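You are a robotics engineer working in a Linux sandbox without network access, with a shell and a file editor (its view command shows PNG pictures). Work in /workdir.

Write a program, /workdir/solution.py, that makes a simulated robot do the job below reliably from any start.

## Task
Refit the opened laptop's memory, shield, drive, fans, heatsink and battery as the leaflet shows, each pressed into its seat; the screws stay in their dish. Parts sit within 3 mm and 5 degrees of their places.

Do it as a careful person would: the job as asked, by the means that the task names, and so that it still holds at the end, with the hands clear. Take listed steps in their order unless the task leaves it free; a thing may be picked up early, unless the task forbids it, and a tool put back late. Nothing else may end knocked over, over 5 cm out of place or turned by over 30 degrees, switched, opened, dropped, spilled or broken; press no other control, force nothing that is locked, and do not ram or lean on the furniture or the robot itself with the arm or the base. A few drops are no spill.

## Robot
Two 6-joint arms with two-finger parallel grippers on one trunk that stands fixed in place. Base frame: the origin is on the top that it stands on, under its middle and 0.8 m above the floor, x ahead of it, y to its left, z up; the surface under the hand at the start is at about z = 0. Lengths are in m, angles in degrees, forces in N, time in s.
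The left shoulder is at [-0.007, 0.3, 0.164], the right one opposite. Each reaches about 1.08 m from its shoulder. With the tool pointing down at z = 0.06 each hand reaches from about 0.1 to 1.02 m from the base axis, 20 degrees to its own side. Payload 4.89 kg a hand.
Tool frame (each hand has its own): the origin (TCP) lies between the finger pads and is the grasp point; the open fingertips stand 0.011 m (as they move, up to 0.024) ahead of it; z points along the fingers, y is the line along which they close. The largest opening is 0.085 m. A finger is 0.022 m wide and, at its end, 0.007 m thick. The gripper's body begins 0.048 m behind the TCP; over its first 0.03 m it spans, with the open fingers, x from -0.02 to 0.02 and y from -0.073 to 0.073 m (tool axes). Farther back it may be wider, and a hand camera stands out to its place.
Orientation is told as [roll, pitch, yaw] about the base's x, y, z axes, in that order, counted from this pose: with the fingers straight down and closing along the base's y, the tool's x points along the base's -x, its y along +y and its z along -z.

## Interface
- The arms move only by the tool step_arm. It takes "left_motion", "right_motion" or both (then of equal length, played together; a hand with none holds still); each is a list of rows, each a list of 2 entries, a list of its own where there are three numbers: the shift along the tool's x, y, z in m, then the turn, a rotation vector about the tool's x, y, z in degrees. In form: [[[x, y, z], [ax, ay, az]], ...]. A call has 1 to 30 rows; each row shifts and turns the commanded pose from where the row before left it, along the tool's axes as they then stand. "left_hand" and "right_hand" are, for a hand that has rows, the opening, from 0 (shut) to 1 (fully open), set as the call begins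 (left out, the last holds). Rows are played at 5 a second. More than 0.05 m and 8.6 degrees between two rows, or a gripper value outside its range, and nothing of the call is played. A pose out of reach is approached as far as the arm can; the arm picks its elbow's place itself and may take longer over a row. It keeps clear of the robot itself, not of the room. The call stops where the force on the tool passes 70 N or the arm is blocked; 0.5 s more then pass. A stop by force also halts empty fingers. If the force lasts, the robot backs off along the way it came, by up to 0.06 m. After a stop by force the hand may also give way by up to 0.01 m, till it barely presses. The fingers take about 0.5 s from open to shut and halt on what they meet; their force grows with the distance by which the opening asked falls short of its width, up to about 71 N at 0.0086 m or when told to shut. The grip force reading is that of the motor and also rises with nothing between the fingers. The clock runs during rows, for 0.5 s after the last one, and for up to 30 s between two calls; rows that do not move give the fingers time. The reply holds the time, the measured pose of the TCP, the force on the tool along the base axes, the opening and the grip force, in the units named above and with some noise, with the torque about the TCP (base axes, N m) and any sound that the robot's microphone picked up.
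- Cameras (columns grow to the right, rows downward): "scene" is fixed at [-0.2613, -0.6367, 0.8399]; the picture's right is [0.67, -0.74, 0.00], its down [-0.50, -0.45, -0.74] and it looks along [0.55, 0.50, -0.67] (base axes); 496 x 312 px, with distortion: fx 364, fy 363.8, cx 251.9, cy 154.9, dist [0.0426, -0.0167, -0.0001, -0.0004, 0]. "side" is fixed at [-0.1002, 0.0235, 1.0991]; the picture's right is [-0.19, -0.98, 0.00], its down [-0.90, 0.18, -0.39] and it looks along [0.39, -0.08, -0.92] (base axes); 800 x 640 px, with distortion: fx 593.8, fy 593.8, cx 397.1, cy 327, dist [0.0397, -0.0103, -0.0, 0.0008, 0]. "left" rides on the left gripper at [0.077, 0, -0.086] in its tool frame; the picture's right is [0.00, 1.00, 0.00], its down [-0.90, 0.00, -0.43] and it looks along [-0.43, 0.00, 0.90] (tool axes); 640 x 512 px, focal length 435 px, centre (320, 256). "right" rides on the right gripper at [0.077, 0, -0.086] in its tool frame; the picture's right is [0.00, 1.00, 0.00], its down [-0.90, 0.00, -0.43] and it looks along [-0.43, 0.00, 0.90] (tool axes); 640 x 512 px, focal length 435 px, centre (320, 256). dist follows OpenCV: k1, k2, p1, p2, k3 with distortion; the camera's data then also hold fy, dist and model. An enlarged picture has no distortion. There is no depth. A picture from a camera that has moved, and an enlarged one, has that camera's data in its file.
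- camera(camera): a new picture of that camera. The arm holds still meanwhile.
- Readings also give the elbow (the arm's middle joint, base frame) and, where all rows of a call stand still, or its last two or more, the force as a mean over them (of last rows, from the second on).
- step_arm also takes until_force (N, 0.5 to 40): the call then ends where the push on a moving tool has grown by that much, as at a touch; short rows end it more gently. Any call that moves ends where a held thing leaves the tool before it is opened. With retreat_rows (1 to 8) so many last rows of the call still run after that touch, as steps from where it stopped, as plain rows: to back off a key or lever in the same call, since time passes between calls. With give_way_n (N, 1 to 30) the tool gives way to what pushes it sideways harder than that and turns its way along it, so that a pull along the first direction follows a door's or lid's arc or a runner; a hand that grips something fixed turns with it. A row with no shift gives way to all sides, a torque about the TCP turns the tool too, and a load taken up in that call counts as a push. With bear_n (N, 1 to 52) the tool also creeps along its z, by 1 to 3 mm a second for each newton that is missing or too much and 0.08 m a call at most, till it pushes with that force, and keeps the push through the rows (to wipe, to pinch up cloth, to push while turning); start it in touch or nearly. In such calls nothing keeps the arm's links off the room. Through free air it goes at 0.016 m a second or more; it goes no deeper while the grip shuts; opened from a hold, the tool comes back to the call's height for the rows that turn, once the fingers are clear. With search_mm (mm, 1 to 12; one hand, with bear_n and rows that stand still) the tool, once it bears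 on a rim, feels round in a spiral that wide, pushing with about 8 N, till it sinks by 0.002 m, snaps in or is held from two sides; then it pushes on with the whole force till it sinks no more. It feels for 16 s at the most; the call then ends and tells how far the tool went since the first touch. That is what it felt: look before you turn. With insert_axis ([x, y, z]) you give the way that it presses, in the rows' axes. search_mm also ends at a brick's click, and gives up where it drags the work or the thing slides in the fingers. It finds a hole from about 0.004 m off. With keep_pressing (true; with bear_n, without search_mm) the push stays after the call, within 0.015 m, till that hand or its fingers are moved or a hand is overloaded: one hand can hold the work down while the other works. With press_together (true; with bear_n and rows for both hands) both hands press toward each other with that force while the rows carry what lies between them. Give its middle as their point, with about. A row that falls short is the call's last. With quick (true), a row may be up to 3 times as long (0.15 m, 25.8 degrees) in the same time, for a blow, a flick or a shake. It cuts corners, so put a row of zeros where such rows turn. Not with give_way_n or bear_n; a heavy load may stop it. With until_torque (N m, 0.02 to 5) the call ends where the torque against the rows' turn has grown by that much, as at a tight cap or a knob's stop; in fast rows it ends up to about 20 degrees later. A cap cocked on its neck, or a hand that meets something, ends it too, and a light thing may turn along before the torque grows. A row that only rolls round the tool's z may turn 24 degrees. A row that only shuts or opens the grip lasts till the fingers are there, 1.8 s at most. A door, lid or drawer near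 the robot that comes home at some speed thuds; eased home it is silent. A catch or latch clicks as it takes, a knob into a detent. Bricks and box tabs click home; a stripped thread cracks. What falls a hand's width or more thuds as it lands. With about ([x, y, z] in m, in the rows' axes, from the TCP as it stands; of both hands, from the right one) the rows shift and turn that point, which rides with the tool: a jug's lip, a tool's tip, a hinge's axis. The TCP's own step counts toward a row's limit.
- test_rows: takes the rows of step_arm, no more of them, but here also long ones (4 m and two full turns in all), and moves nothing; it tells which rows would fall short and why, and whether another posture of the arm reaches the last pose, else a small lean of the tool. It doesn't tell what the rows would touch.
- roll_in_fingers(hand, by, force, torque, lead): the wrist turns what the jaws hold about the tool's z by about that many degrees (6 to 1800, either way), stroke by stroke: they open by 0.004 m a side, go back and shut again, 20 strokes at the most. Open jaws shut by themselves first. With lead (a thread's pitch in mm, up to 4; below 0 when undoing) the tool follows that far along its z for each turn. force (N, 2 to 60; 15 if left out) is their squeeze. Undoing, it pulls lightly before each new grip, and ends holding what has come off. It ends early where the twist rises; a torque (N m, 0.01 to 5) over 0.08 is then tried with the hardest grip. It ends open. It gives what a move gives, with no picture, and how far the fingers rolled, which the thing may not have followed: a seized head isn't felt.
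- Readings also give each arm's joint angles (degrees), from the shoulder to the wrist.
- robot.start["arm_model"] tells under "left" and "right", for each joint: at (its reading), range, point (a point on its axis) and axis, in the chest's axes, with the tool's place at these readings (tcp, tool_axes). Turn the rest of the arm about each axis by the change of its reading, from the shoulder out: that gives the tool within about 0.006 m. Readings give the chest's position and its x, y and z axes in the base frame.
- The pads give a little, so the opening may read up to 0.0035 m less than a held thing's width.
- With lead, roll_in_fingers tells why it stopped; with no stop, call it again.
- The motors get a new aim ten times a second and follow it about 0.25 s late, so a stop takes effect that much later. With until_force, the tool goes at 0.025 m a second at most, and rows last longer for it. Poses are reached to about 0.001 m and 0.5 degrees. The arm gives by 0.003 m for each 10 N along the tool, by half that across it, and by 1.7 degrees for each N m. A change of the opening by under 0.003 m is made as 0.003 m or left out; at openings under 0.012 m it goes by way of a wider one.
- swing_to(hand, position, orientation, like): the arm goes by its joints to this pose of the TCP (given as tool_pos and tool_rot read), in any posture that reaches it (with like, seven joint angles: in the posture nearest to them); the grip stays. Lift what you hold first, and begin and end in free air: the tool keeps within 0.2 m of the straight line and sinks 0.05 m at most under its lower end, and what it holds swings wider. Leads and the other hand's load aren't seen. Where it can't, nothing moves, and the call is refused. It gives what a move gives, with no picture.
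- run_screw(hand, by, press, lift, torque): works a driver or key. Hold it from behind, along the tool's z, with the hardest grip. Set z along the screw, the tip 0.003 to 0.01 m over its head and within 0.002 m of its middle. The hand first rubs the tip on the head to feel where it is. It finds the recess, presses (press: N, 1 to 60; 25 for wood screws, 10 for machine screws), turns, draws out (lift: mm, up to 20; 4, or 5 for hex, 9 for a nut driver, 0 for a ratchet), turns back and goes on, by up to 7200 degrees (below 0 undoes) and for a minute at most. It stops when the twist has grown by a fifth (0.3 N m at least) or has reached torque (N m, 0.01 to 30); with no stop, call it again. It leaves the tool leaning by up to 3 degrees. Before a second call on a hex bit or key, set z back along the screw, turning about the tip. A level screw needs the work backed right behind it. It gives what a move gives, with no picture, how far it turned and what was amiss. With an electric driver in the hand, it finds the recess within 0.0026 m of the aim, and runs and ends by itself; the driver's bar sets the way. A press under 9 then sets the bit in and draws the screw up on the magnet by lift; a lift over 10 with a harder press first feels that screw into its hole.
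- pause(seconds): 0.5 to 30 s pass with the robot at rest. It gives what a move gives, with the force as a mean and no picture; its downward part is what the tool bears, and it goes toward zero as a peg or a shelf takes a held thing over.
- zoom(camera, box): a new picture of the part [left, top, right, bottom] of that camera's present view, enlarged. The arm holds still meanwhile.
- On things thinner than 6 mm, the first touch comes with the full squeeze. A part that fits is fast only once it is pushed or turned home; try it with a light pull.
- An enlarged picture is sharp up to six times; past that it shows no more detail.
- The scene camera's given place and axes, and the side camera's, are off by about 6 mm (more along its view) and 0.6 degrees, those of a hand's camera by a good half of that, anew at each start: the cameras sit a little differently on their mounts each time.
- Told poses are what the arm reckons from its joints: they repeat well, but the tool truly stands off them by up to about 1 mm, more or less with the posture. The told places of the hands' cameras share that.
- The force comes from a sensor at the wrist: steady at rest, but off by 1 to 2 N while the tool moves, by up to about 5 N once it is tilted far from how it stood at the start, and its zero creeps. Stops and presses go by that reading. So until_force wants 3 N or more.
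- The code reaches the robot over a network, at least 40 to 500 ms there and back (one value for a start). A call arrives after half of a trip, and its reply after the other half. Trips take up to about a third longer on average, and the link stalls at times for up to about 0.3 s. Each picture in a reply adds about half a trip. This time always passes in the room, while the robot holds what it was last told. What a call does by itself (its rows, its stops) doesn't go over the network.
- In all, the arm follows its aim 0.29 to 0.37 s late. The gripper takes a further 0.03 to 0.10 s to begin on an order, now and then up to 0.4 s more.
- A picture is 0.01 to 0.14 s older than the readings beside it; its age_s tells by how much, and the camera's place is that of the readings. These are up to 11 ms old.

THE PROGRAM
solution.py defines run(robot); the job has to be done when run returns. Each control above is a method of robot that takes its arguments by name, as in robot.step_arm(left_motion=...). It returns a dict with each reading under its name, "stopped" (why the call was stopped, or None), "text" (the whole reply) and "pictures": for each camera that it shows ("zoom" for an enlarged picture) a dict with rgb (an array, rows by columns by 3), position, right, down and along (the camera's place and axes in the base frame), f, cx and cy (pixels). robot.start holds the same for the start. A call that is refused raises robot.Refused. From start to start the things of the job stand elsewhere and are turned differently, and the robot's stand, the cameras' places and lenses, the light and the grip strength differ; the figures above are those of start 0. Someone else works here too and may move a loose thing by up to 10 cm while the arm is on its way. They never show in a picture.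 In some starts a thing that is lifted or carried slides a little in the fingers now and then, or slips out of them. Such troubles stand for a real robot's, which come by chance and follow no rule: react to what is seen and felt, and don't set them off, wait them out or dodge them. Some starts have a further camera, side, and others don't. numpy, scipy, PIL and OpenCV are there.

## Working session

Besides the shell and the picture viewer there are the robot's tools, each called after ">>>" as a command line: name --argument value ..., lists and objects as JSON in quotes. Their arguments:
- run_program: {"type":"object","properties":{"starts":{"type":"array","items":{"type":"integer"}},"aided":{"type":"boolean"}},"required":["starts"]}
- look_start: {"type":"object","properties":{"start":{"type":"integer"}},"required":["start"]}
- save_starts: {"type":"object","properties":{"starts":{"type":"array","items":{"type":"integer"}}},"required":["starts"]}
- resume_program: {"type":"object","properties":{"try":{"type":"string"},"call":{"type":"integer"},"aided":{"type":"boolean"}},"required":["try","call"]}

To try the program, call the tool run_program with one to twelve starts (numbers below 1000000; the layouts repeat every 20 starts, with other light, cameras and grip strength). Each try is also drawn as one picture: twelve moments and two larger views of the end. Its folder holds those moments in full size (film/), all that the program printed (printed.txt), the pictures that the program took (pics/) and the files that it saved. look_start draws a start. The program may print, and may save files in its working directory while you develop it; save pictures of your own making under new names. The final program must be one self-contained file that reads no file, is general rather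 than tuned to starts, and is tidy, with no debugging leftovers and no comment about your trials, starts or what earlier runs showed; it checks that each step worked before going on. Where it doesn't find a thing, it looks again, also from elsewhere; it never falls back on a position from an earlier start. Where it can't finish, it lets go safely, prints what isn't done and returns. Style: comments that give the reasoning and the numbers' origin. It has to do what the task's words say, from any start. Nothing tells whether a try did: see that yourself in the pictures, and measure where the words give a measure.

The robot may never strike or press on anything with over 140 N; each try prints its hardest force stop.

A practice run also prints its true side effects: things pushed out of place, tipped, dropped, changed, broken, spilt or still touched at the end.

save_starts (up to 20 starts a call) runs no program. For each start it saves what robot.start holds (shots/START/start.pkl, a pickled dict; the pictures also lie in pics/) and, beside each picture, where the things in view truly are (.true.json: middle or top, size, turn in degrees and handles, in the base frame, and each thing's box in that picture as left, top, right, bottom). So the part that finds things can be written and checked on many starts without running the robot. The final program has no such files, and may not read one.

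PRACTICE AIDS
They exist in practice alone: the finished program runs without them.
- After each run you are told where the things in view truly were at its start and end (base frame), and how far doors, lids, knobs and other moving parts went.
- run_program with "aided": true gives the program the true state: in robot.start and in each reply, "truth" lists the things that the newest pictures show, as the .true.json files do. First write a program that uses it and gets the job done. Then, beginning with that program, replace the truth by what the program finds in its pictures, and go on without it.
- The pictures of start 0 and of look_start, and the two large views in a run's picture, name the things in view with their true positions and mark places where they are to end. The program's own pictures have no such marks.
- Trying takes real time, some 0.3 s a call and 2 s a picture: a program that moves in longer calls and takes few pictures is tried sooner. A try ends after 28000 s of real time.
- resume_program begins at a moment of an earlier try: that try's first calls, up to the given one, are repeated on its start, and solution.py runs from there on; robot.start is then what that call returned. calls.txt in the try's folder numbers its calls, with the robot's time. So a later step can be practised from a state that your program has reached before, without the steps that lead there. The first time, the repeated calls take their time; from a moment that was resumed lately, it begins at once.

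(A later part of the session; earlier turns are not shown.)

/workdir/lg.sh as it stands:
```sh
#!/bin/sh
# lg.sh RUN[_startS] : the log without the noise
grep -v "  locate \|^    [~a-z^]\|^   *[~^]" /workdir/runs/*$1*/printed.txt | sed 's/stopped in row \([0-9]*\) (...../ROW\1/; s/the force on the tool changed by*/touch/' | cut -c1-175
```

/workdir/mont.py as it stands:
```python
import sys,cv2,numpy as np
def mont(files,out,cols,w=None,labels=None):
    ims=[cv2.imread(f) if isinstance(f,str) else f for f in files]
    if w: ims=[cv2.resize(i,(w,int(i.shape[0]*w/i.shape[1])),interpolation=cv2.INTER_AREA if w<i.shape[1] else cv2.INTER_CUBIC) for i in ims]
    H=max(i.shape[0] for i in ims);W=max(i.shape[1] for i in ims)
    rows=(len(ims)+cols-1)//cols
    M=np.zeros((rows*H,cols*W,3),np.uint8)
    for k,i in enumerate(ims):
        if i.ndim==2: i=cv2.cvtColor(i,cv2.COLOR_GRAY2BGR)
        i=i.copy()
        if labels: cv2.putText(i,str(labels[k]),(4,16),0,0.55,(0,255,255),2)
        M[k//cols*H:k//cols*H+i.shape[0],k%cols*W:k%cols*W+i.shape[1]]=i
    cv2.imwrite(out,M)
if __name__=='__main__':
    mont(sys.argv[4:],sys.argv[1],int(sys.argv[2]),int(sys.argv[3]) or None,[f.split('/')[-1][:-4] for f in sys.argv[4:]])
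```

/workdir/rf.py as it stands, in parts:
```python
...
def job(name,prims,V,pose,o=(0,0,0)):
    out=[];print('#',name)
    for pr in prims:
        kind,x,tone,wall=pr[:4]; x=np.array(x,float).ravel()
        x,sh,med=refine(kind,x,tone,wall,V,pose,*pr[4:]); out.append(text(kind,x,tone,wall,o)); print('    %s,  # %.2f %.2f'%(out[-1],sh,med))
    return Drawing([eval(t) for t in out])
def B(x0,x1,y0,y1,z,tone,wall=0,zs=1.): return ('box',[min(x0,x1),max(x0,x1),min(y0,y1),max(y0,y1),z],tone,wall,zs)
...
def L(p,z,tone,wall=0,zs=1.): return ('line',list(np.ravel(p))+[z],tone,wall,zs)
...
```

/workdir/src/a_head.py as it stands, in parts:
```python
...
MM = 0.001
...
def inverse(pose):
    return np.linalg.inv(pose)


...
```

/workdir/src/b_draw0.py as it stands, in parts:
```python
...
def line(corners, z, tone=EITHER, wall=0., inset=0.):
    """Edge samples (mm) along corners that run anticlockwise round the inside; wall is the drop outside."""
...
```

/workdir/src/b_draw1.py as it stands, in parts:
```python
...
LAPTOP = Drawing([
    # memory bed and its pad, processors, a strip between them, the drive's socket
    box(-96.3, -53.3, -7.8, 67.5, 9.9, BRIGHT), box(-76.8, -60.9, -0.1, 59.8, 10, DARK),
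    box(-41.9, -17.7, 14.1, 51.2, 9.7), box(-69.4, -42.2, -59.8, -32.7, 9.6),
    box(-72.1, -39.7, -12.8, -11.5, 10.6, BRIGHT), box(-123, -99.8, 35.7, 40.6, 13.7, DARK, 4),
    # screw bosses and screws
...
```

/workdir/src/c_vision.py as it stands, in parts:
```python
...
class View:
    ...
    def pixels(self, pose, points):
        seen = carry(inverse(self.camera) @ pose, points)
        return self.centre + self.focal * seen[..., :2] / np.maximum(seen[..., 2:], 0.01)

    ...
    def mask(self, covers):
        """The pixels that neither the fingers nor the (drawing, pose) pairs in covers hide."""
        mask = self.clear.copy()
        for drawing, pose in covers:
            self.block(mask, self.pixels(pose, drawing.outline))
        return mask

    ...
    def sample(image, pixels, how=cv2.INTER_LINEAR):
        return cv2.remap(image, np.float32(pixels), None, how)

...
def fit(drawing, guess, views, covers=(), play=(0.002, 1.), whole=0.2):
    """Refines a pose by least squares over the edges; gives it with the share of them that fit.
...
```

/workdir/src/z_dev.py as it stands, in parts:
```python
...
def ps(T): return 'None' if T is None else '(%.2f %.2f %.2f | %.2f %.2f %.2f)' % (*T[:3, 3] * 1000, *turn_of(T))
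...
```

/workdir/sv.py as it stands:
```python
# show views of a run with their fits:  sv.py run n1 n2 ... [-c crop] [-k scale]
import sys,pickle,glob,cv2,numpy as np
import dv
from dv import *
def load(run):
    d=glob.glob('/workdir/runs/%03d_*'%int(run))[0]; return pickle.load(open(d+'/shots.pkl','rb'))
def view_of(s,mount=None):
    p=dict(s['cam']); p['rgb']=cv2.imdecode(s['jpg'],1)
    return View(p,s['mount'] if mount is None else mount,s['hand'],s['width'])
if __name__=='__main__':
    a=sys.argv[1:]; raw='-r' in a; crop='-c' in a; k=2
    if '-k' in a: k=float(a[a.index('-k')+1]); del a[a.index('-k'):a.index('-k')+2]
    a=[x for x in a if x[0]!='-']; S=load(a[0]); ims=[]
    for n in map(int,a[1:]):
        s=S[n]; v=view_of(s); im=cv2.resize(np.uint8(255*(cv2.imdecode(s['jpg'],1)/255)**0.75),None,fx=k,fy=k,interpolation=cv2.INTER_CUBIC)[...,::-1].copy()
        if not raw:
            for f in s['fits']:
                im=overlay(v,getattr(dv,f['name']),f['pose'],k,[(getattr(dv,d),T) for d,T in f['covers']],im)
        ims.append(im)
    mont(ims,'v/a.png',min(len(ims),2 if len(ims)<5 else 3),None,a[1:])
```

```bash
cd /workdir && cat src/b_draw0.py src/b_draw1.py; python3 sv.py 33 423 425; ./lg.sh 033_ | tail -60
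```

```text
# ---------------------------------------------------------------- drawings of the things

BRIGHT, DARK, EITHER = 1, -1, 0  # the inside of an edge against what lies outside it


def line(corners, z, tone=EITHER, wall=0., inset=0.):
    """Edge samples (mm) along corners that run anticlockwise round the inside; wall is the drop outside."""
    corners = np.c_[corners, np.full(len(corners), z)]
    rows = []
    for a, b in zip(corners, corners[1:]):
        length = np.linalg.norm(b - a)
        way = (b - a) / length
        outward = np.cross(way, UP)
        count = max(1, round((length - 2) / 1.5) + 1)
        for s in np.linspace(1, length - 1, count):  # 1.5 mm apart, and clear of the blurred corners
            rows.append([*(a + s * way - inset * outward), *outward, tone, wall])
    return rows


def box(x0, x1, y0, y1, z, tone=EITHER, wall=0.):
    return line([(x0, y0), (x1, y0), (x1, y1), (x0, y1), (x0, y0)], z, tone, wall)


def ring(x, y, r, z, tone=EITHER):
    angles = np.linspace(0, 2 * np.pi, max(12, round(4 * r)), endpoint=False)
    return [[x + r * c, y + r * s, z, c, s, 0, tone, 0] for c, s in zip(np.cos(angles), np.sin(angles))]


def fan(corners):
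    """A fan's dark housing, the paler top plate just inside that, and the hub."""
    return [line(corners, 0, DARK, 6), line(corners, 0, BRIGHT, inset=0.9), ring(0, 0, 13.1, -0.5, BRIGHT)]


class Drawing:
    """The edges by which a thing is known, and the outline of what it covers."""

    def __init__(self, edges, outline=None):
        rows = np.concatenate(edges)
        self.points, self.normals = rows[:, :3] * MM, rows[:, 3:6]
        self.tones, self.walls = rows[:, 6], rows[:, 7] * MM
        self.size = np.linalg.norm(self.points, axis=1).max()
        flat = cv2.convexHull(np.float32(rows[:, :2]))[:, 0] if outline is None else np.array(outline)
        self.outline = np.c_[flat, np.zeros(len(flat))] * MM


# All in mm, measured from pictures of the things themselves. The laptop's origin is on the bench under its
# middle, x from the hinges to the battery bay, y to the left. A part's origin is on its top face, and its axes
# are the laptop's once it is seated.
LAPTOP = Drawing([
    # memory bed and its pad, processors, a strip between them, the drive's socket
    box(-96.3, -53.3, -7.8, 67.5, 9.9, BRIGHT), box(-76.8, -60.9, -0.1, 59.8, 10, DARK),
    box(-41.9, -17.7, 14.1, 51.2, 9.7), box(-69.4, -42.2, -59.8, -32.7, 9.6),
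    box(-72.1, -39.7, -12.8, -11.5, 10.6, BRIGHT), box(-123, -99.8, 35.7, 40.6, 13.7, DARK, 4),
    # screw bosses and screws
    *(ring(x, y, 2.3, 12, BRIGHT) for x, y in (
        (-13.2, 58.7), (-10.2, 21.8), (-45.6, -5.5), (-27.7, -50.7), (-56.5, -79.4), (-76.4, -31),
        (-70.4, 130), (13.7, -140.6), (-8.4, -76.9), (-110.9, -44.4))),
    ring(13.8, 11.8, 4.3, 10.5, BRIGHT), ring(13.4, -63.9, 4.1, 10.6, BRIGHT), ring(-70.6, 109.5, 3.6, 10.4, BRIGHT),
    # chips and plugs
    box(-5.1, 2.4, 70.7, 78, 10.2, DARK), box(-3.4, 3.7, -34.4, -27.2, 10.2, DARK),
    box(-5.7, 0.7, -12.4, -6.5, 10.3, DARK), box(-19.7, -13.8, -70.7, -65.5, 10.2, DARK),
    box(-114.3, -107.1, 54.7, 62.1, 10.2, DARK), box(8.8, 15.1, 50.5, 68.5, 11.8, DARK, 2),
    box(1.1, 6.6, -71.8, -64.4, 11.7, DARK, 2),
    # ribbon cables
    line([(21, 17.1), (58, 16.5)], 8.8, BRIGHT), line([(58, 27.6), (21, 27.8)], 8.9, BRIGHT),
    line([(40.5, 88), (40.7, 155)], 8.3, BRIGHT), line([(34.4, 155), (34.1, 88)], 8.3, BRIGHT),
    line([(54.9, -159.5), (55, -87.4), (41, -88)], 8.7, BRIGHT), line([(30, -20.6), (61, -20.6)], 8.7, BRIGHT),
    # labels and brackets
    box(46.5, 58.6, -13.3, -1, 8.8, BRIGHT), box(82.4, 93.7, -162, -151.8, 8.5, BRIGHT),
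    box(77.7, 87.5, 11.3, 21.6, 8.7, BRIGHT), box(51.2, 61.4, -85.6, -64.7, 8, BRIGHT),
    box(-120.4, -108.6, -81.9, -65.5, 11.3, BRIGHT), box(-101.6, -98.3, 71.7, 97, 11.7, BRIGHT),
    box(16.5, 29.1, -163.8, -137.3, 9.6, BRIGHT), line([(32.6, 132), (32.1, 159.7), (19.6, 159.5)], 9.1, BRIGHT),
    box(63.3, 84.9, 160.6, 165.6, 11.4, BRIGHT), box(-111.7, -103.2, -100.2, -91.3, 12.5, BRIGHT),
    # where the green board meets the dark film and the fan bays
    line([(14.2, 98.6), (6.6, 91.3), (-0.5, 86.3), (-8.8, 82.9), (-5.6, 62.7), (3.2, 46), (4.1, -1), (-13.7, -1.8),
          (-14, -12.1), (-21, -11.3), (-26.1, -50.1), (-25.3, -77.4), (-13.4, -78.4), (-3.2, -81.4), (5, -86.6),
          (11.4, -93.7)], 9.9, BRIGHT),
    line([(-90.2, -155.8), (-91.6, -115.2), (-93.7, -38.1), (-98.1, -37.1), (-97.8, 33.2)], 9.9, BRIGHT),
], outline=[(-127, -181), (127, -181), (127, 181), (-127, 181)])

MEMORY = Drawing([  # board, label, chip, contacts
    line([(-15, -33.8), (15, -33.8), (15, 33.8), (-15, 33.8)], 0, EITHER, 0.8), box(-3.6, 7.6, -14, 27, 0.9, BRIGHT),
    box(-3.9, 8.2, -29.7, -18, 0.8, DARK), box(-15, -12, -32.6, 32.6, 0, BRIGHT)])

DRIVE = Drawing([  # board, sticker, contacts, gilt notch
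    box(-10.9, 10.9, -40, 40, 0, EITHER, 0.8), box(3.1, 8.5, -37.2, -31.9, 0, BRIGHT),
    line([(-9.5, 37.6), (10, 37.6)], 0, BRIGHT), line([(4, -40), (2.9, -37), (0, -35.8), (-2.9, -37), (-4, -40)], 0, BRIGHT)])

SHIELD = Drawing([  # can, printed mark
    box(-20.9, 20.9, -37, 37, 0, EITHER, 4), box(-20.8, 20.8, -36.9, 36.9, 0),
    line([(2, -8.7), (8, -9.7), (7.9, -5.4), (2.8, -4.2), (2, -8.7)], 0, DARK)])

BROWN_FAN = Drawing(fan([
    (32.9, 32.9), (-49.5, 31.2), (-50.2, 2.6), (-48.4, -9.2), (-43.7, -18.9), (-37.3, -26.7), (-28, -33),
    (-18.2, -36.2), (-7, -37.4), (4.3, -36.2), (14.8, -32.3), (23.7, -26.2), (29.7, -18.7), (33.2, -10.3),
    (34.1, -2.3), (32.7, 6.3), (29.6, 12.4)]))

BLACK_FAN = Drawing(fan([
    (31, -17.6), (33.9, -12.4), (35.1, -4.4), (34.7, 4.2), (32.5, 13.5), (26.8, 24.4), (19.8, 30.8), (7.7, 35.6),
    (-4.5, 37.8), (-16.5, 36.8), (-28, 33.3), (-37.7, 26.7), (-45.1, 17.8), (-49.8, 7.8), (-51.2, -1.2),
    (-50.1, -10.9), (-50.4, -32), (32, -34.1)]))

HEATSINK = Drawing([
    # pipes and fins
    line([(-33.7, 164.1), (-40.6, 158.8), (-45.8, 151.4), (-48.5, 142), (-48.8, 109.8), (-46.4, 101.5), (-41.7, 94.1),
          (-9.4, 67.6)], -0.6, DARK, 1.5),
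    line([(1, 72), (-35.1, 101.4), (-39, 109.7), (-38.8, 139.2)], -0.6, DARK, 1.5),
    line([(-52.7, -70), (-52, -140.2), (-47.7, -151.8), (-40.6, -160.3), (-32.6, -165.2)], -0.7, DARK, 1.5),
    line([(-32.7, -145.6), (-35.3, -139.3), (-36.4, -74.4), (-34.8, -69.9)], -0.4, DARK, 1.5),
    line([(-30.8, 151.6), (49, 153)], -0.3, DARK, 5), line([(56.3, 152.6), (56.5, 170.6)], 0.2, DARK),
    line([(55.2, -168), (55.2, -155)], 0.3, DARK),
    # the pipes' flat tops, which still show inside the dark laptop
    line([(8.5, 69.2), (10.2, -14.9), (8.8, -21.3), (4.6, -26.9), (-42.8, -55.2), (-48.7, -61.6), (-51.6, -70),
          (-51, -136.9), (-49, -146.8), (-41.7, -157.9), (-29.8, -165.6)], -0.6, BRIGHT),
    line([(-46.1, -85.5), (-46.3, -70.5), (-43.7, -63.5), (-38.9, -58.9), (7.7, -31), (13.2, -24.5), (15.8, -16.4),
          (14.3, 69.2)], -0.4, BRIGHT),
    line([(-12.5, -49), (-35.3, -62), (-40.7, -67.4), (-42.6, -74.7), (-42.3, -85.5)], -0.5, BRIGHT),
    line([(-28.6, -150.4), (-34.2, -144.7), (-36.5, -137.1), (-37.5, -73.3), (-34.8, -67.5), (-9.9, -53.1)],
         -0.4, BRIGHT),
    line([(50.4, -162.9), (-23.1, -161.4)], -0.9, BRIGHT), line([(50.4, -154.3), (-23.1, -152.9)], -0.8, BRIGHT),
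    line([(50.8, 171.7), (-22, 167.2)], 0.3, BRIGHT),
    # plates and spring arms
    line([(-7.3, 64.7), (-10.4, 55.5), (-8.7, 2)], -2.3, DARK, 0.5),
    line([(-4.2, -10.5), (-35, -11.7), (-35.2, -25.4)], -2.6, DARK, 0.5),
    line([(-42.6, -35.2), (-56.6, -35.5), (-55.9, -67.5)], -2.2, DARK, 0.5),
    line([(-14.9, -76.8), (-3.6, -61.9), (8.2, -53.8)], -1.6, DARK, 0.5),
    line([(12.9, -54), (13.3, -61.7), (29, -61.6), (29.6, -12.9), (21.8, -12.8)], -2.3, DARK, 0.5),
    line([(21.9, 0), (40.8, 0.6), (40.8, 47.4), (19.9, 46.5)], -2.3, DARK, 0.5),
    line([(19.7, 64.2), (19.2, 73.9), (2.8, 72.5)], -2.3, DARK, 0.5),
    # label, black pads, copper ring
    box(-48.6, -38.3, -137.6, -86.3, 0.7, BRIGHT), box(-6.5, -1.5, -17.5, -10.7, -1.9, DARK),
    box(-42.8, -37.5, 139.1, 145, 0, DARK), ring(27.6, 23.4, 3.5, -1, BRIGHT),
], outline=[(57, 176), (-34, 176), (-49, 145), (-49, 103), (-10, 66), (-11, -10), (-35, -11), (-57, -35), (-53, -145),
            (-33, -178), (57, -178), (57, -146), (-35, -143), (-35, -72), (-19, -82), (12, -58), (30, -62), (30, 0),
            (41, 0), (41, 47), (20, 74), (1, 73), (-38, 106), (-38, 148), (57, 151)])

BATTERY = Drawing([  # body, label, plug
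    box(-31, 31, -142, 142, 0, DARK, 6), box(-15.3, 15.1, -130.3, -93.5, 0, BRIGHT),
    box(-57.3, -52.9, 54.8, 70.8, -2.7, BRIGHT),
], outline=[(31, 142), (-31, 142), (-31, 71), (-58, 71), (-58, 53), (-31, 53), (-31, -142), (31, -142)])


359  764.7 ==== SEATED brown fan (-0.32 1.13 -0.28 | -0.69 -0.33 0.44)
363  771.5  INSPECT black fan left (-76.94 629.66 6.66 | -0.03 0.06 -2.69)
363  771.5    TRUE black cooling fan [0.196, 0.222, 0.018] -92.0 0 [0.015, 0.021]
370  782.9     left {'until_force': 3.5} tip [197.49 218.32  20.9 ] [0.1, 6.1, -4.3] F [0.6, -0.6, 0.5] w 0.0804 0.1 
371  784.6     left {'left_hand': 0.8} tip [197.13 218.15  17.22] [0.1, 6.0, -4.3] F [-0.3, -0.1, 4.0] w 0.0699 19.6 
378  797.6  offset black fan (-1.22 -0.24 34.79 | 0.26 -0.55 2.90) held (7.10 -1.62 -12.35 | -0.43 -6.49 4.40)
380  802.3     left {'until_force': 3.5} tip [ 273.84 -411.68   22.35] [0.3, 6.7, -4.2] F [0.5, -1.4, 0.1] w 0.0699 17.2 
381  802.3  offset black fan (-0.01 0.43 10.43 | 0.24 -0.62 -0.26) held (7.44 -1.45 -12.63 | -0.35 -7.17 4.03)
382  804.5     left {'until_force': 3.5} tip [ 273.84 -411.68   16.95] [0.3, 6.7, -4.2] F [-0.3, -1.2, -0.2] w 0.0699 17.1 
386  807.9  offset black fan (0.03 -0.64 3.85 | 0.15 -0.58 -0.39) held (7.90 -1.54 -13.11 | -0.23 -7.65 3.87)
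387  810.3     left {'until_force': 3.5} tip [ 273.99 -412.55   14.36] [0.0, 7.2, -4.2] F [0.2, -0.7, 1.1] w 0.0699 17.0 
388  812.1     left {'left_hand': 0.869} tip [ 274.15 -412.46   15.15] [0.0, 7.2, -4.2] F [0.6, -1.3, 0.1] w 0.0739 0.0 
394  819.9  INSPECT black fan left (0.63 -0.43 0.61 | -0.43 -0.04 -1.40)
394  819.9    TRUE black cooling fan [0.274, -0.408, 0.012] -91.0 0 [0.009, 0.015]
397  825.7     left {'until_force': 3.5} tip [ 254.64 -413.59   20.63] [-0.2, -0.1, -2.7] F [0.4, -1.4, -0.2] w 0.0 40.5 
399  829.4     left {'until_force': 3.5} tip [ 254.84 -413.89   13.83] [-0.2, -0.1, -2.7] F [0.1, -1.1, 0.6] w 0.0 39.8 ['heard: snap', 'ROW10he force on the tool changed b']
405  837.5  INSPECT black fan left (0.12 -0.38 -0.42 | -0.82 -0.33 -1.32)
405  837.5    TRUE black cooling fan [0.274, -0.408, 0.011] -91.0 0 [0.008, 0.014]
405  837.5 ==== SEATED black fan (0.12 -0.38 -0.42 | -0.82 -0.33 -1.32)
409  845.3  INSPECT heatsink left (81.21 480.87 4.80 | -0.77 0.03 -0.15)
409  845.3    TRUE heatsink [0.342, 0.18, 0.016] -90.0 1 [0.01, 0.022]
416  858.4     left {'until_force': 3.5} tip [297.76  91.42  14.92] [0.1, 0.2, 90.8] F [0.0, -0.5, 0.3] w 0.0256 0.1 
417  860.6     left {'left_hand': 0.118} tip [297.62  91.33  14.63] [0.2, 0.4, 90.8] F [-0.1, -1.1, 0.3] w 0.0155 51.3 
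423  872.8  offset heatsink (0.26 -0.10 37.16 | 0.39 -0.43 0.29) held (89.13 -45.25 -19.79 | -1.14 -0.65 -90.56)
424  876.3     left {'until_force': 3.5} tip [ 217.9  -390.11   20.43] [0.7, -0.7, 90.9] F [0.3, -1.1, -0.9] w 0.0155 50.7 
heatsink: the laptop is not where it was
433  893.1     left {'until_force': 3.5} tip [296.97  91.41  14.63] [0.3, 0.2, 90.7] F [0.1, -0.8, -1.0] w 0.0155 50.6 ['ROW9he force on the tool changed by']
434  894.4     left {'left_hand': 0.229} tip [297.08  91.45  14.84] [0.3, 0.6, 90.8] F [0.5, -0.1, 0.3] w 0.0199 0.3 
442  909.6 calibrated True left (0.23 2.84 2.98 | 0.34 -0.13 -0.04) laptop (299.07 -298.73 0.01 | 0.00 0.00 0.06)
448  920.5   spot heatsink 448 None
450  925.4   spot heatsink 450 None
450  925.4   spot heatsink 318 None
452  933.0   spot heatsink 452 (341.40 180.42 18.72 | -0.69 0.20 0.03)
453  937.7     left {'left_hand': 1.0} tip [379.1  149.93 196.2 ] [0.0, 24.2, -22.7] F [-0.5, -1.3, 0.2] w 0.0853 0.0 ['ROW7he arm was blocked (forearm on ']
heatsink: the left hand did not arrive (ROW7hand): the arm was blocked (forearm on something outside); the commanded pose is now the measured one)
454  939.0     left {'left_hand': 1.0} tip [378.99 150.14 196.1 ] [0.0, 24.3, -22.7] F [-0.6, -1.4, -0.1] w 0.0853 0.0 
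455  940.7     left {} tip [375.19 151.47 219.45] [-0.1, 24.9, -22.8] F [-0.1, -1.1, 0.2] w 0.0853 0.1 ['ROW5he arm was blocked (forearm on ']
456  941.7     left {'left_hand': 1.0} tip [374.08 147.35 219.25] [-0.2, 24.9, -22.8] F [0.0, -1.0, 0.5] w 0.0853 0.1 ['ROW2he arm was blocked; the command']
heatsink: the left hand did not arrive (ROW2hand): the arm was blocked; the commanded pose is now the measured one)
457  943.1     left {'left_hand': 1.0} tip [374.18 147.44 219.35] [-0.2, 24.9, -22.7] F [-0.3, -0.6, 0.5] w 0.0853 0.2 
458  944.2     left {} tip [370.9  148.39 220.39] [-0.2, 25.5, -22.9] F [0.2, -1.3, 0.4] w 0.0853 0.0 ['ROW3he arm was blocked (forearm on ']
459  945.2     left {'left_hand': 1.0} tip [369.11 141.59 220.69] [-0.2, 25.4, -22.9] F [-0.7, -0.9, 0.4] w 0.0853 0.1 ['ROW2he arm was blocked (forearm on ']
heatsink: the left hand did not arrive (ROW2hand): the arm was blocked (forearm on something outside); the commanded pose is now the measured one)
460  946.5     left {'left_hand': 1.0} tip [369.01 141.39 220.69] [-0.2, 25.4, -22.9] F [-0.4, -0.9, 0.6] w 0.0853 0.1 
461  947.6     left {} tip [365.81 142.03 221.64] [-0.2, 26.1, -22.9] F [-0.2, -1.5, 0.8] w 0.0853 0.1 ['ROW3he arm was blocked (forearm on ']
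462  948.7     left {'left_hand': 1.0} tip [363.93 135.65 222.13] [-0.1, 26.0, -23.0] F [-0.6, -1.1, 0.8] w 0.0853 0.1 ['ROW2he arm was blocked; the command']
heatsink: the left hand did not arrive (ROW2hand): the arm was blocked; the commanded pose is now the measured one)
463  950.0     left {'left_hand': 1.0} tip [363.93 135.53 222.13] [-0.2, 26.0, -23.0] F [-0.6, -1.1, 0.8] w 0.0853 0.0 
464  951.1     left {} tip [361.15 136.37 223.67] [-0.2, 26.5, -23.1] F [-0.3, -1.5, 0.4] w 0.0853 0.1 ['ROW3he arm was blocked (forearm on ']
465  952.1     left {'left_hand': 1.0} tip [359.86 131.19 224.17] [-0.1, 26.5, -23.1] F [0.0, -1.2, 0.8] w 0.0853 0.0 ['ROW2he arm was blocked; the command']
heatsink: the left hand did not arrive (ROW2hand): the arm was blocked; the commanded pose is now the measured one)
466  953.5     left {'left_hand': 1.0} tip [359.86 131.19 224.07] [-0.1, 26.5, -23.1] F [-0.1, -1.1, 0.6] w 0.0853 0.0 
467  954.6     left {} tip [357.31 131.82 226.51] [-0.1, 26.9, -23.2] F [-0.2, -1.3, 0.9] w 0.0853 0.0 ['ROW3he arm was blocked; the command']
Traceback (most recent call last):
  File "solution.py", line 1027, in dev_run
  File "solution.py", line 964, in new
  File "solution.py", line 941, in refit
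<run_path>.Trouble: the heatsink is not seated

467  954.6 END real 352 s cpu 25 ['snap', 'snap']Traceback (most recent call last):
  File "/workdir/sv.py", line 15, in <module>
    s=S[n]; v=view_of(s); im=cv2.resize(np.uint8(255*(cv2.imdecode(s['jpg'],1)/255)**0.75),None,fx=k,fy=k,interpolation=cv2.INTER_CUBIC)[...,::-1].copy()
      ~^^^
KeyError: 425
```

```bash
cd /workdir && sed -n '/^423/,/^heatsink: the lap/p' runs/033_start4/printed.txt | cut -c1-200; python3 -c "
from sv import *
print([n for n in load(33) if n>405])"
```

```text
423  872.8   locate HEATSINK [423] (261.59 -300.33 51.35 | 0.39 -0.43 0.33) 0.59 moved (0.20 -0.07 -0.24 | 0.07 -0.47 0.13)
423  872.8   locate LAPTOP [423] (299.24 -298.81 -0.00 | -0.01 -0.01 0.04) 0.87 moved (0.05 0.08 0.13 | 0.00 -0.02 -0.03)
423  872.8  offset heatsink (0.26 -0.10 37.16 | 0.39 -0.43 0.29) held (89.13 -45.25 -19.79 | -1.14 -0.65 -90.56)
424  876.3     left {'until_force': 3.5} tip [ 217.9  -390.11   20.43] [0.7, -0.7, 90.9] F [0.3, -1.1, -0.9] w 0.0155 50.7 
429  880.9   locate HEATSINK [429] (261.53 -301.07 23.76 | -0.16 0.29 -0.23) 0.60 moved (0.00 0.04 0.02 | -0.24 0.02 -0.07)
429  880.9   locate LAPTOP [429] (299.32 -298.99 0.12 | -0.01 -0.03 0.06) 0.39 moved (0.08 -0.18 0.13 | -0.00 -0.02 0.02)
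heatsink: the laptop is not where it was
[407, 409, 412, 420, 423, 429, 438, 440, 442, 444, 446, 448, 450, 452]
```

```bash
cd /workdir && python3 sv.py 33 423 429 -k 1.5
```

```text
(no output)
```

View /workdir/v/a.png

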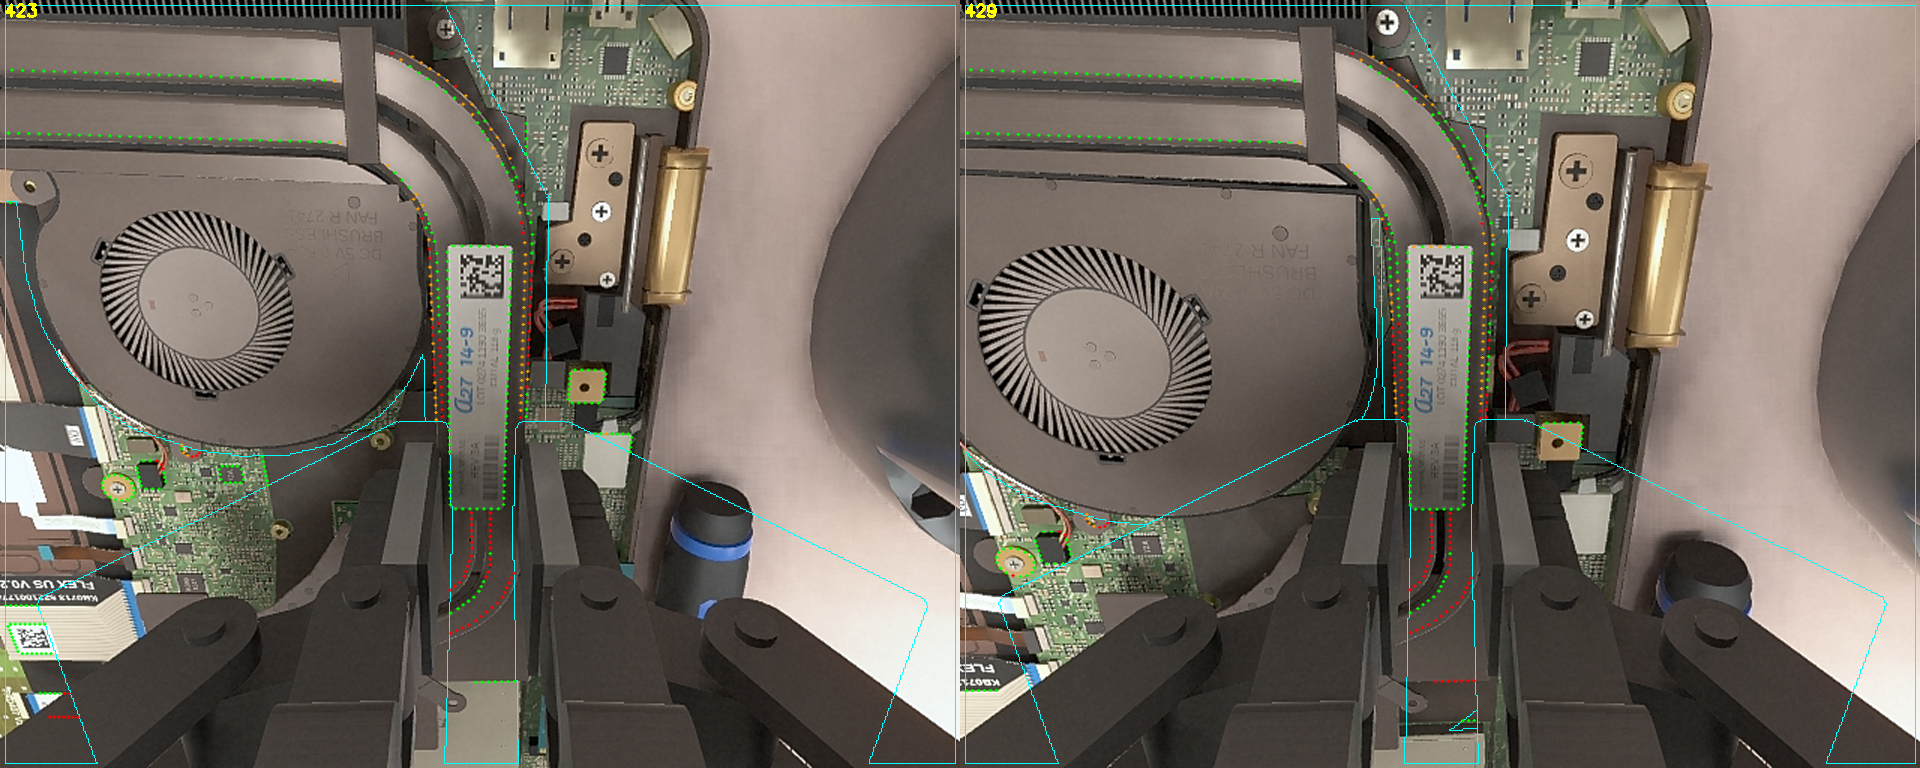

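```bash
cd /workdir && cat dv.py | head -60; ls v | head -50; tail -5 runs/033_start4/calls.txt | cut -c1-300; ls runs/033_start4 runs/033_start4/pics | head -30
```

```text
import pickle,sys,time,glob,os
import numpy as np
np.set_printoptions(precision=3, suppress=True, linewidth=170)
for f in ('a_head','b_draw0','b_draw1','c_vision'):
    if os.path.exists('/workdir/src/%s.py'%f): exec(compile(open('/workdir/src/%s.py'%f).read(),f,'exec'))
from mont import mont
def attitude(yaw, lean=0., roll=0.):
    return Rotation.from_euler('xyz', [roll, lean, yaw], degrees=True).as_matrix() * [-1, 1, -1]
def toolof(p):
    ax=np.stack([p['right'],p['down'],p['along']],1)
    C=np.array([[0,1,0],[-0.903,0,-0.43],[-0.43,0,0.903]]).T
    R=Rotation.from_matrix(ax@C.T).as_matrix(); T=np.eye(4); T[:3,:3]=R; T[:3,3]=p['position']-R@[0.077,0,-0.086]
    return T@np.diag([-1.,1,-1,1])
def mkview(p, mount=None, width=None, hand=None):
    if width is None:
        r=p.get('reading') or {}
        width=r.get((hand or 'left')+'_grip_width',0.085)
    return View(p, np.eye(4) if mount is None else mount, toolof(p), width)
def overlay(view, drawing, pose, k=2, covers=(), im=None, crop=False):
    if im is None:
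        im=cv2.resize(np.uint8(255*(view.rgb/255)**0.7),None,fx=k,fy=k,interpolation=cv2.INTER_CUBIC)[...,::-1].copy()
    mask=view.mask(covers)
    for c in cv2.findContours(cv2.resize(mask,None,fx=k,fy=k,interpolation=0),cv2.RETR_LIST,cv2.CHAIN_APPROX_SIMPLE)[0]: cv2.polylines(im,[c],True,(255,255,0),1)
    P,seen,ac,found=view.match(drawing,pose,2,mask); uv=view.pixels(pose,P)
    ok=found&(abs(((uv-seen)*ac).sum(1))<1)
    for q,o,f in zip(uv,ok,found):
        c=tuple(np.int32(((q+.5)*k-.5)*16)); cv2.circle(im,c,16,(0,255,0) if o else (0,160,255) if f else (0,0,255),-1,cv2.LINE_AA,4)
    if crop and len(uv):
        a=np.maximum(0,(uv.min(0)-15)*k).astype(int); b=((uv.max(0)+15)*k).astype(int); im=im[a[1]:b[1],a[0]:b[0]]
    return im
def ps(T): return '(%.2f %.2f %.2f | %.2f %.2f %.2f)'%(*T[:3,3]*1000,*turn_of(T))
a.png
b.png
c.png
463 950.0 s step_arm
464 951.1 s step_arm
465 952.1 s step_arm
466 953.5 s step_arm
467 954.6 s step_arm
runs/033_start4:
calls.txt
film
film.png
pics
printed.txt
shots.pkl
solution.py
states.pkl

runs/033_start4/pics:
343_right.json
343_right.png
345_right.json
345_right.png
348_right.json
348_right.png
350_right.json
350_right.png
359_left.json
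359_left.png
362_left.json
362_left.png
364_left.json
364_left.png
367_left.json
367_left.png
374_left.json
374_left.png
377_left.json
```

```bash
cd /workdir && python3 - <<'EOF'
import pickle, numpy as np
s=pickle.load(open('shots/4/start.pkl','rb'))
m=s['arm_model']['left']
for k,v in m.items(): print(k, v)
print(s['chest position'])
EOF
sed -n 1,40p rf.py
```

```text
at [30.44, -5.29, 0.0, 100.99, 95.69, 90.01, 30.42]
range [[-170.0, 170.0], [-95.0, 112.0], [0.0, 0.0], [2.0, 164.0], [-66.0, 273.0], [-170.0, 170.0], [-175.0, 175.0]]
point [[0.06, 0.42, 0.0], [-0.0099, 0.301, 0.0], [-0.0099, 0.301, 0.0], [0.0227, 0.4338, 0.4232], [0.3589, 0.2362, 0.3843], [0.2946, 0.1267, 0.3843], [0.3808, 0.0761, 0.2843]]
axis [[0.0, 0.0, -1.0], [0.5067, 0.8621, 0.0], [0.0, 0.0, 0.0], [0.5067, 0.8621, 0.0], [-0.5067, -0.8621, 0.0], [0.8621, -0.5067, -0.0001], [0.0, -0.0002, 1.0]]
slides [False, False, False, False, False, False, False]
tcp [0.3808, 0.0761, 0.1423]
tool_axes [[-1.0, 0.0003, 0.0], [0.0003, 1.0, 0.0002], [0.0, 0.0002, -1.0]]
[0.0001, 0.0001, 0.1641]
from dv import *
def views(f, pick=None, k=0.5):
    C=pickle.load(open(f,'rb'))[0]; V=[]
    for n,p in C.items():
        if '_' in n and (pick is None or n[0] in pick):
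            q=dict(p); q['rgb']=cv2.resize(p['rgb'],None,fx=k,fy=k,interpolation=cv2.INTER_AREA); q['f']=p['f']*k; q['cx']=p['cx']*k; q['cy']=p['cy']*k
            v=mkview(q,width=0.085); v.name=n; V.append(v)
    return V
def segs(kind,x):
    if kind=='box': x0,x1,y0,y1,z=x; return np.array([(x0,y0,z),(x1,y0,z),(x1,y1,z),(x0,y1,z),(x0,y0,z)])
    if kind=='line': return np.c_[x[:-1].reshape(-1,2),np.full(len(x)//2,x[-1])]
    if kind=='line3': return x.reshape(-1,3)
def refine(kind,x,tone,wall,V,pose,zs=1.0,reaches=(5,3,2,2)):
    x0=np.array(x,float).ravel(); x=x0.copy()
    sig=np.full(len(x),1.5)
    if kind=='line3': sig[2::3]=zs
    else: sig[-1]=zs
    for reach in reaches:
        O=[];tot=0
        if kind=='ring': parts=[ring(*x,tone)]
        else:
            c=segs(kind,x); parts=[line(c[i:i+2,:2],c[i:i+2,2],tone,wall) for i in range(len(c)-1)]
        for i,rows in enumerate(parts):
            d=Drawing([rows],[(0,0)]*3)
            for v in V:
                P,seen,ac,f=v.match(d,pose,reach,v.clear); tot+=len(P)
                if not f.any(): continue
                T=inverse(pose)@v.camera; e=T[:3,3]*1000; ray=np.c_[(seen[f]-v.centre)/v.focal,np.ones(f.sum())]@T[:3,:3].T
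                P=P[f]*1000
                if kind=='ring': fr=np.zeros(len(P)); drop=fr
                else:
                    w=c[i+1,:2]-c[i,:2]; fr=(P[:,:2]-c[i,:2])@w/(w@w); drop=c[i,2]+fr*(c[i+1,2]-c[i,2])-P[:,2]
                O.append(np.c_[np.full(len(P),i),fr,drop,np.tile(e,(len(P),1)),ray])
        if not O: return x,0,0
        O=np.vstack(O); I=O[:,0].astype(int)
        def miss(x):
            if kind=='ring':
                G=O[:,3:6]+O[:,6:9]*((x[3]-O[:,5])/O[:,8])[:,None]; return np.hypot(*(G[:,:2]-x[:2]).T)-x[2]
            c=segs(kind,x); z=c[I,2]+O[:,1]*(c[I+1,2]-c[I,2])-O[:,2]
            G=O[:,3:6]+O[:,6:9]*((z-O[:,5])/O[:,8])[:,None]; w=c[I+1,:2]-c[I,:2]; w/=np.linalg.norm(w,axis=1)[:,None]
```

```bash
cd /workdir && sed -n 40,60p rf.py; cat > or2.py <<'EOF'
from sv import *
def ortho(v,pose,x0,x1,y0,y1,z,k=8):
    xs=np.arange(x0,x1,1/k); ys=np.arange(y0,y1,1/k)
    g=np.stack(np.broadcast_arrays(xs[None],ys[::-1,None],z),-1)*MM
    im=np.uint8(255*(np.clip(v.sample(v.rgb,v.pixels(pose,g),cv2.INTER_CUBIC),0,255)/255)**0.75)[...,::-1].copy()
    for x in range(int(np.ceil(x0/10))*10,x1,10):
        cv2.line(im,(int((x-x0)*k),0),(int((x-x0)*k),im.shape[0]),(0,255,255),1) if x%20==0 else None
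        cv2.putText(im,str(x),(int((x-x0)*k),12),0,0.4,(0,0,255),1)
    for y in range(int(np.ceil(y0/10))*10,y1,10):
        cv2.line(im,(0,int((y1-y)*k)),(im.shape[1],int((y1-y)*k)),(0,255,255),1) if y%20==0 else None
        cv2.putText(im,str(y),(0,int((y1-y)*k)),0,0.4,(0,0,255),1)
    return im
if __name__=='__main__':
    S=load(33); L=[f for f in S[423]['fits'] if f['name']=='LAPTOP'][0]['pose']
    cv2.imwrite('v/a.png',np.hstack([ortho(view_of(S[n]),L,-140,-60,-185,-85,12) for n in (423,429,438)]))
EOF
python3 or2.py
```

```text
            G=O[:,3:6]+O[:,6:9]*((z-O[:,5])/O[:,8])[:,None]; w=c[I+1,:2]-c[I,:2]; w/=np.linalg.norm(w,axis=1)[:,None]
            g=G[:,:2]-c[I,:2]; return g[:,0]*w[:,1]-g[:,1]*w[:,0]
        def cost(x):
            m=miss(x)/(0.1*reach); return np.r_[m/(1+m*m)**0.4/3,(x-x0)/sig]
        x=least_squares(cost,x,method='lm').x
    m=miss(x); return x,(abs(m)<0.3).sum()/tot,np.median(abs(m))
TN={1:'BRIGHT',-1:'DARK',0:'EITHER'}
def g(v): return ('%.1f'%(round(v,1)+0.0)).rstrip('0').rstrip('.') 
def text(kind,x,tone,wall,o=(0,0,0)):
    t=', '+TN[tone]+(', %s'%g(wall) if wall else '')
    if kind=='box': return 'box(%s%s)'%(', '.join(g(v) for v in x-np.array([o[0],o[0],o[1],o[1],o[2]])),t)
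    if kind=='ring': return 'ring(%s%s)'%(', '.join(g(v) for v in x-np.array([o[0],o[1],0,o[2]])),t)
    c=segs(kind,x)-o
    return 'line([%s], %s%s)'%(', '.join('(%s, %s)'%(g(a),g(b)) for a,b,_ in c), g(c[0,2]) if kind=='line' else '[%s]'%', '.join(g(z) for z in c[:,2]), t)
def job(name,prims,V,pose,o=(0,0,0)):
    out=[];print('#',name)
    for pr in prims:
        kind,x,tone,wall=pr[:4]; x=np.array(x,float).ravel()
        x,sh,med=refine(kind,x,tone,wall,V,pose,*pr[4:]); out.append(text(kind,x,tone,wall,o)); print('    %s,  # %.2f %.2f'%(out[-1],sh,med))
    return Drawing([eval(t) for t in out])
def B(x0,x1,y0,y1,z,tone,wall=0,zs=1.): return ('box',[min(x0,x1),max(x0,x1),min(y0,y1),max(y0,y1),z],tone,wall,zs)
```

View /workdir/v/a.png

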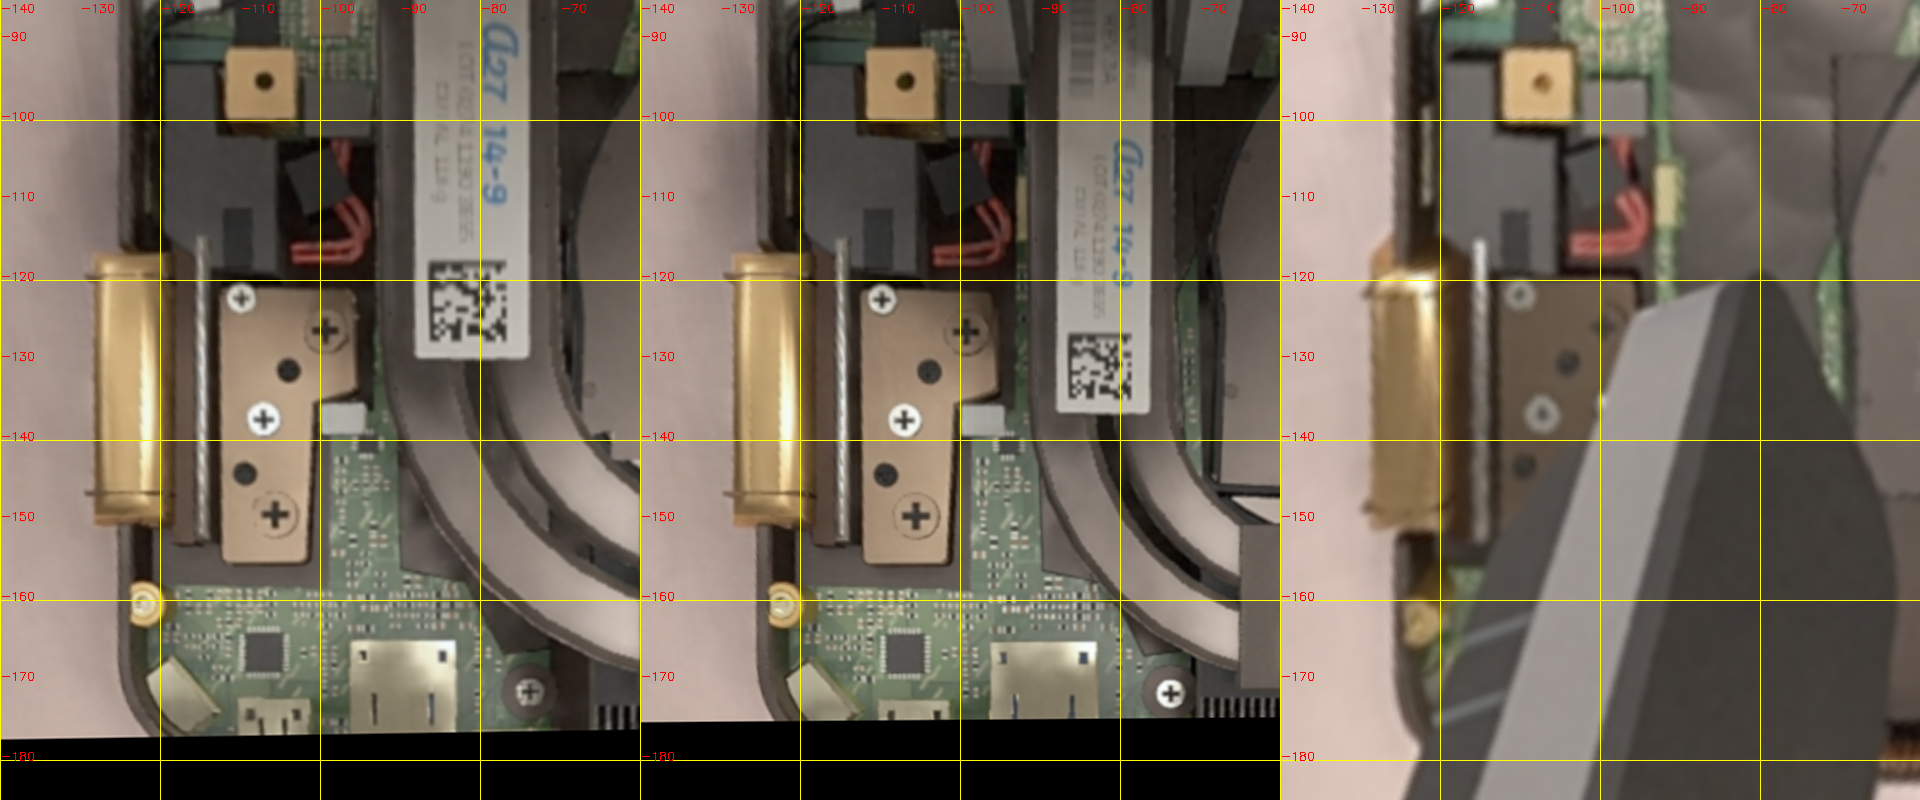

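```bash
cd /workdir && cat > rf5.py <<'EOF'
from sv import *
import rf
S=load(33); L=[f for f in S[423]['fits'] if f['name']=='LAPTOP'][0]['pose']
V=[]
for n,s in S.items():
    F=[f for f in s['fits'] if f['name']=='LAPTOP']
    if not F or s['arm']!='left' or n<370: continue
    v=view_of(s); cov=[(getattr(dv,d),T) for d,T in F[0]['covers']]
    p,sh=fit(LAPTOP,L,[v],cov,play=(0.0007,0.15),whole=0.03)
    print(n,ps(inverse(L)@p),'%.2f'%sh)
    v.told=L@inverse(p)@v.told; v.clear=v.mask(cov); V.append(v)
rf.job('corner',[('line',[-95.6,-121.3,-112.4,-121.1,-112.2,-155.4,-101.5,-155.4,-101,-136,12],1,0),
 ('ring',[-107,-137.4,2,12.3],1,0),('ring',[-109.9,-122.3,1.8,12.3],1,0),('ring',[-104,-131.3,1.5,12.3],-1,0),('ring',[-109.4,-144.2,1.5,12.3],-1,0),
 rf.B(-109.5,-104.7,-169,-164,10.3,-1),('line',[-83,-175,-83,-165.3,-96.2,-165.3,-96.2,-175,12],1,0),rf.B(-99.7,-94.5,-139.3,-135.6,12,1),('ring',[-73.7,-171.6,1.8,12],1,0)],V,L)
EOF
python3 rf5.py
```

```text
378 (-0.04 0.00 0.02 | 0.01 0.02 0.01) 0.93
381 (-0.07 -0.20 0.14 | -0.01 0.03 0.00) 0.88
386 (0.17 -0.19 -0.09 | 0.01 0.00 0.01) 0.88
392 (0.13 -0.07 0.05 | 0.03 0.01 0.04) 0.94
394 (-0.07 -0.06 0.05 | 0.00 0.01 0.02) 0.94
403 (-0.05 0.03 0.13 | 0.03 0.01 0.02) 0.94
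405 (-0.08 -0.10 -0.24 | 0.02 0.01 0.01) 0.94
423 (0.00 -0.01 0.01 | 0.00 -0.02 -0.01) 0.87
429 (0.08 -0.18 0.13 | -0.00 -0.02 0.02) 0.84
438 (-0.31 0.18 -0.04 | 0.03 0.03 0.01) 0.93
440 (-0.24 0.12 0.40 | 0.04 0.00 0.03) 0.94
442 (-0.18 -0.08 0.14 | 0.05 -0.01 0.03) 0.92
# corner
    line([(-95.6, -121.2), (-112.8, -120.7), (-112.4, -155.2), (-101.9, -155), (-101.1, -136)], 11.1, BRIGHT),  # 0.95 0.03
    ring(-107.1, -137.3, 1.9, 11.9, BRIGHT),  # 1.00 0.02
    ring(-109.9, -122.2, 1.7, 11.9, BRIGHT),  # 0.99 0.03
    ring(-104, -131.2, 1.5, 11.6, DARK),  # 1.00 0.03
    ring(-109.5, -144.1, 1.5, 11.6, DARK),  # 1.00 0.03
    box(-109.9, -105, -169.2, -164, 10.1, DARK),  # 1.00 0.02
    line([(-83, -175), (-83.1, -165.3), (-96, -165.3), (-96.1, -175)], 13.6, BRIGHT),  # 1.00 0.04
    box(-100.2, -94.7, -139.1, -135.3, 11.2, BRIGHT),  # 1.00 0.04
    ring(-73.9, -171.4, 1.7, 11.6, BRIGHT),  # 1.00 0.04
```

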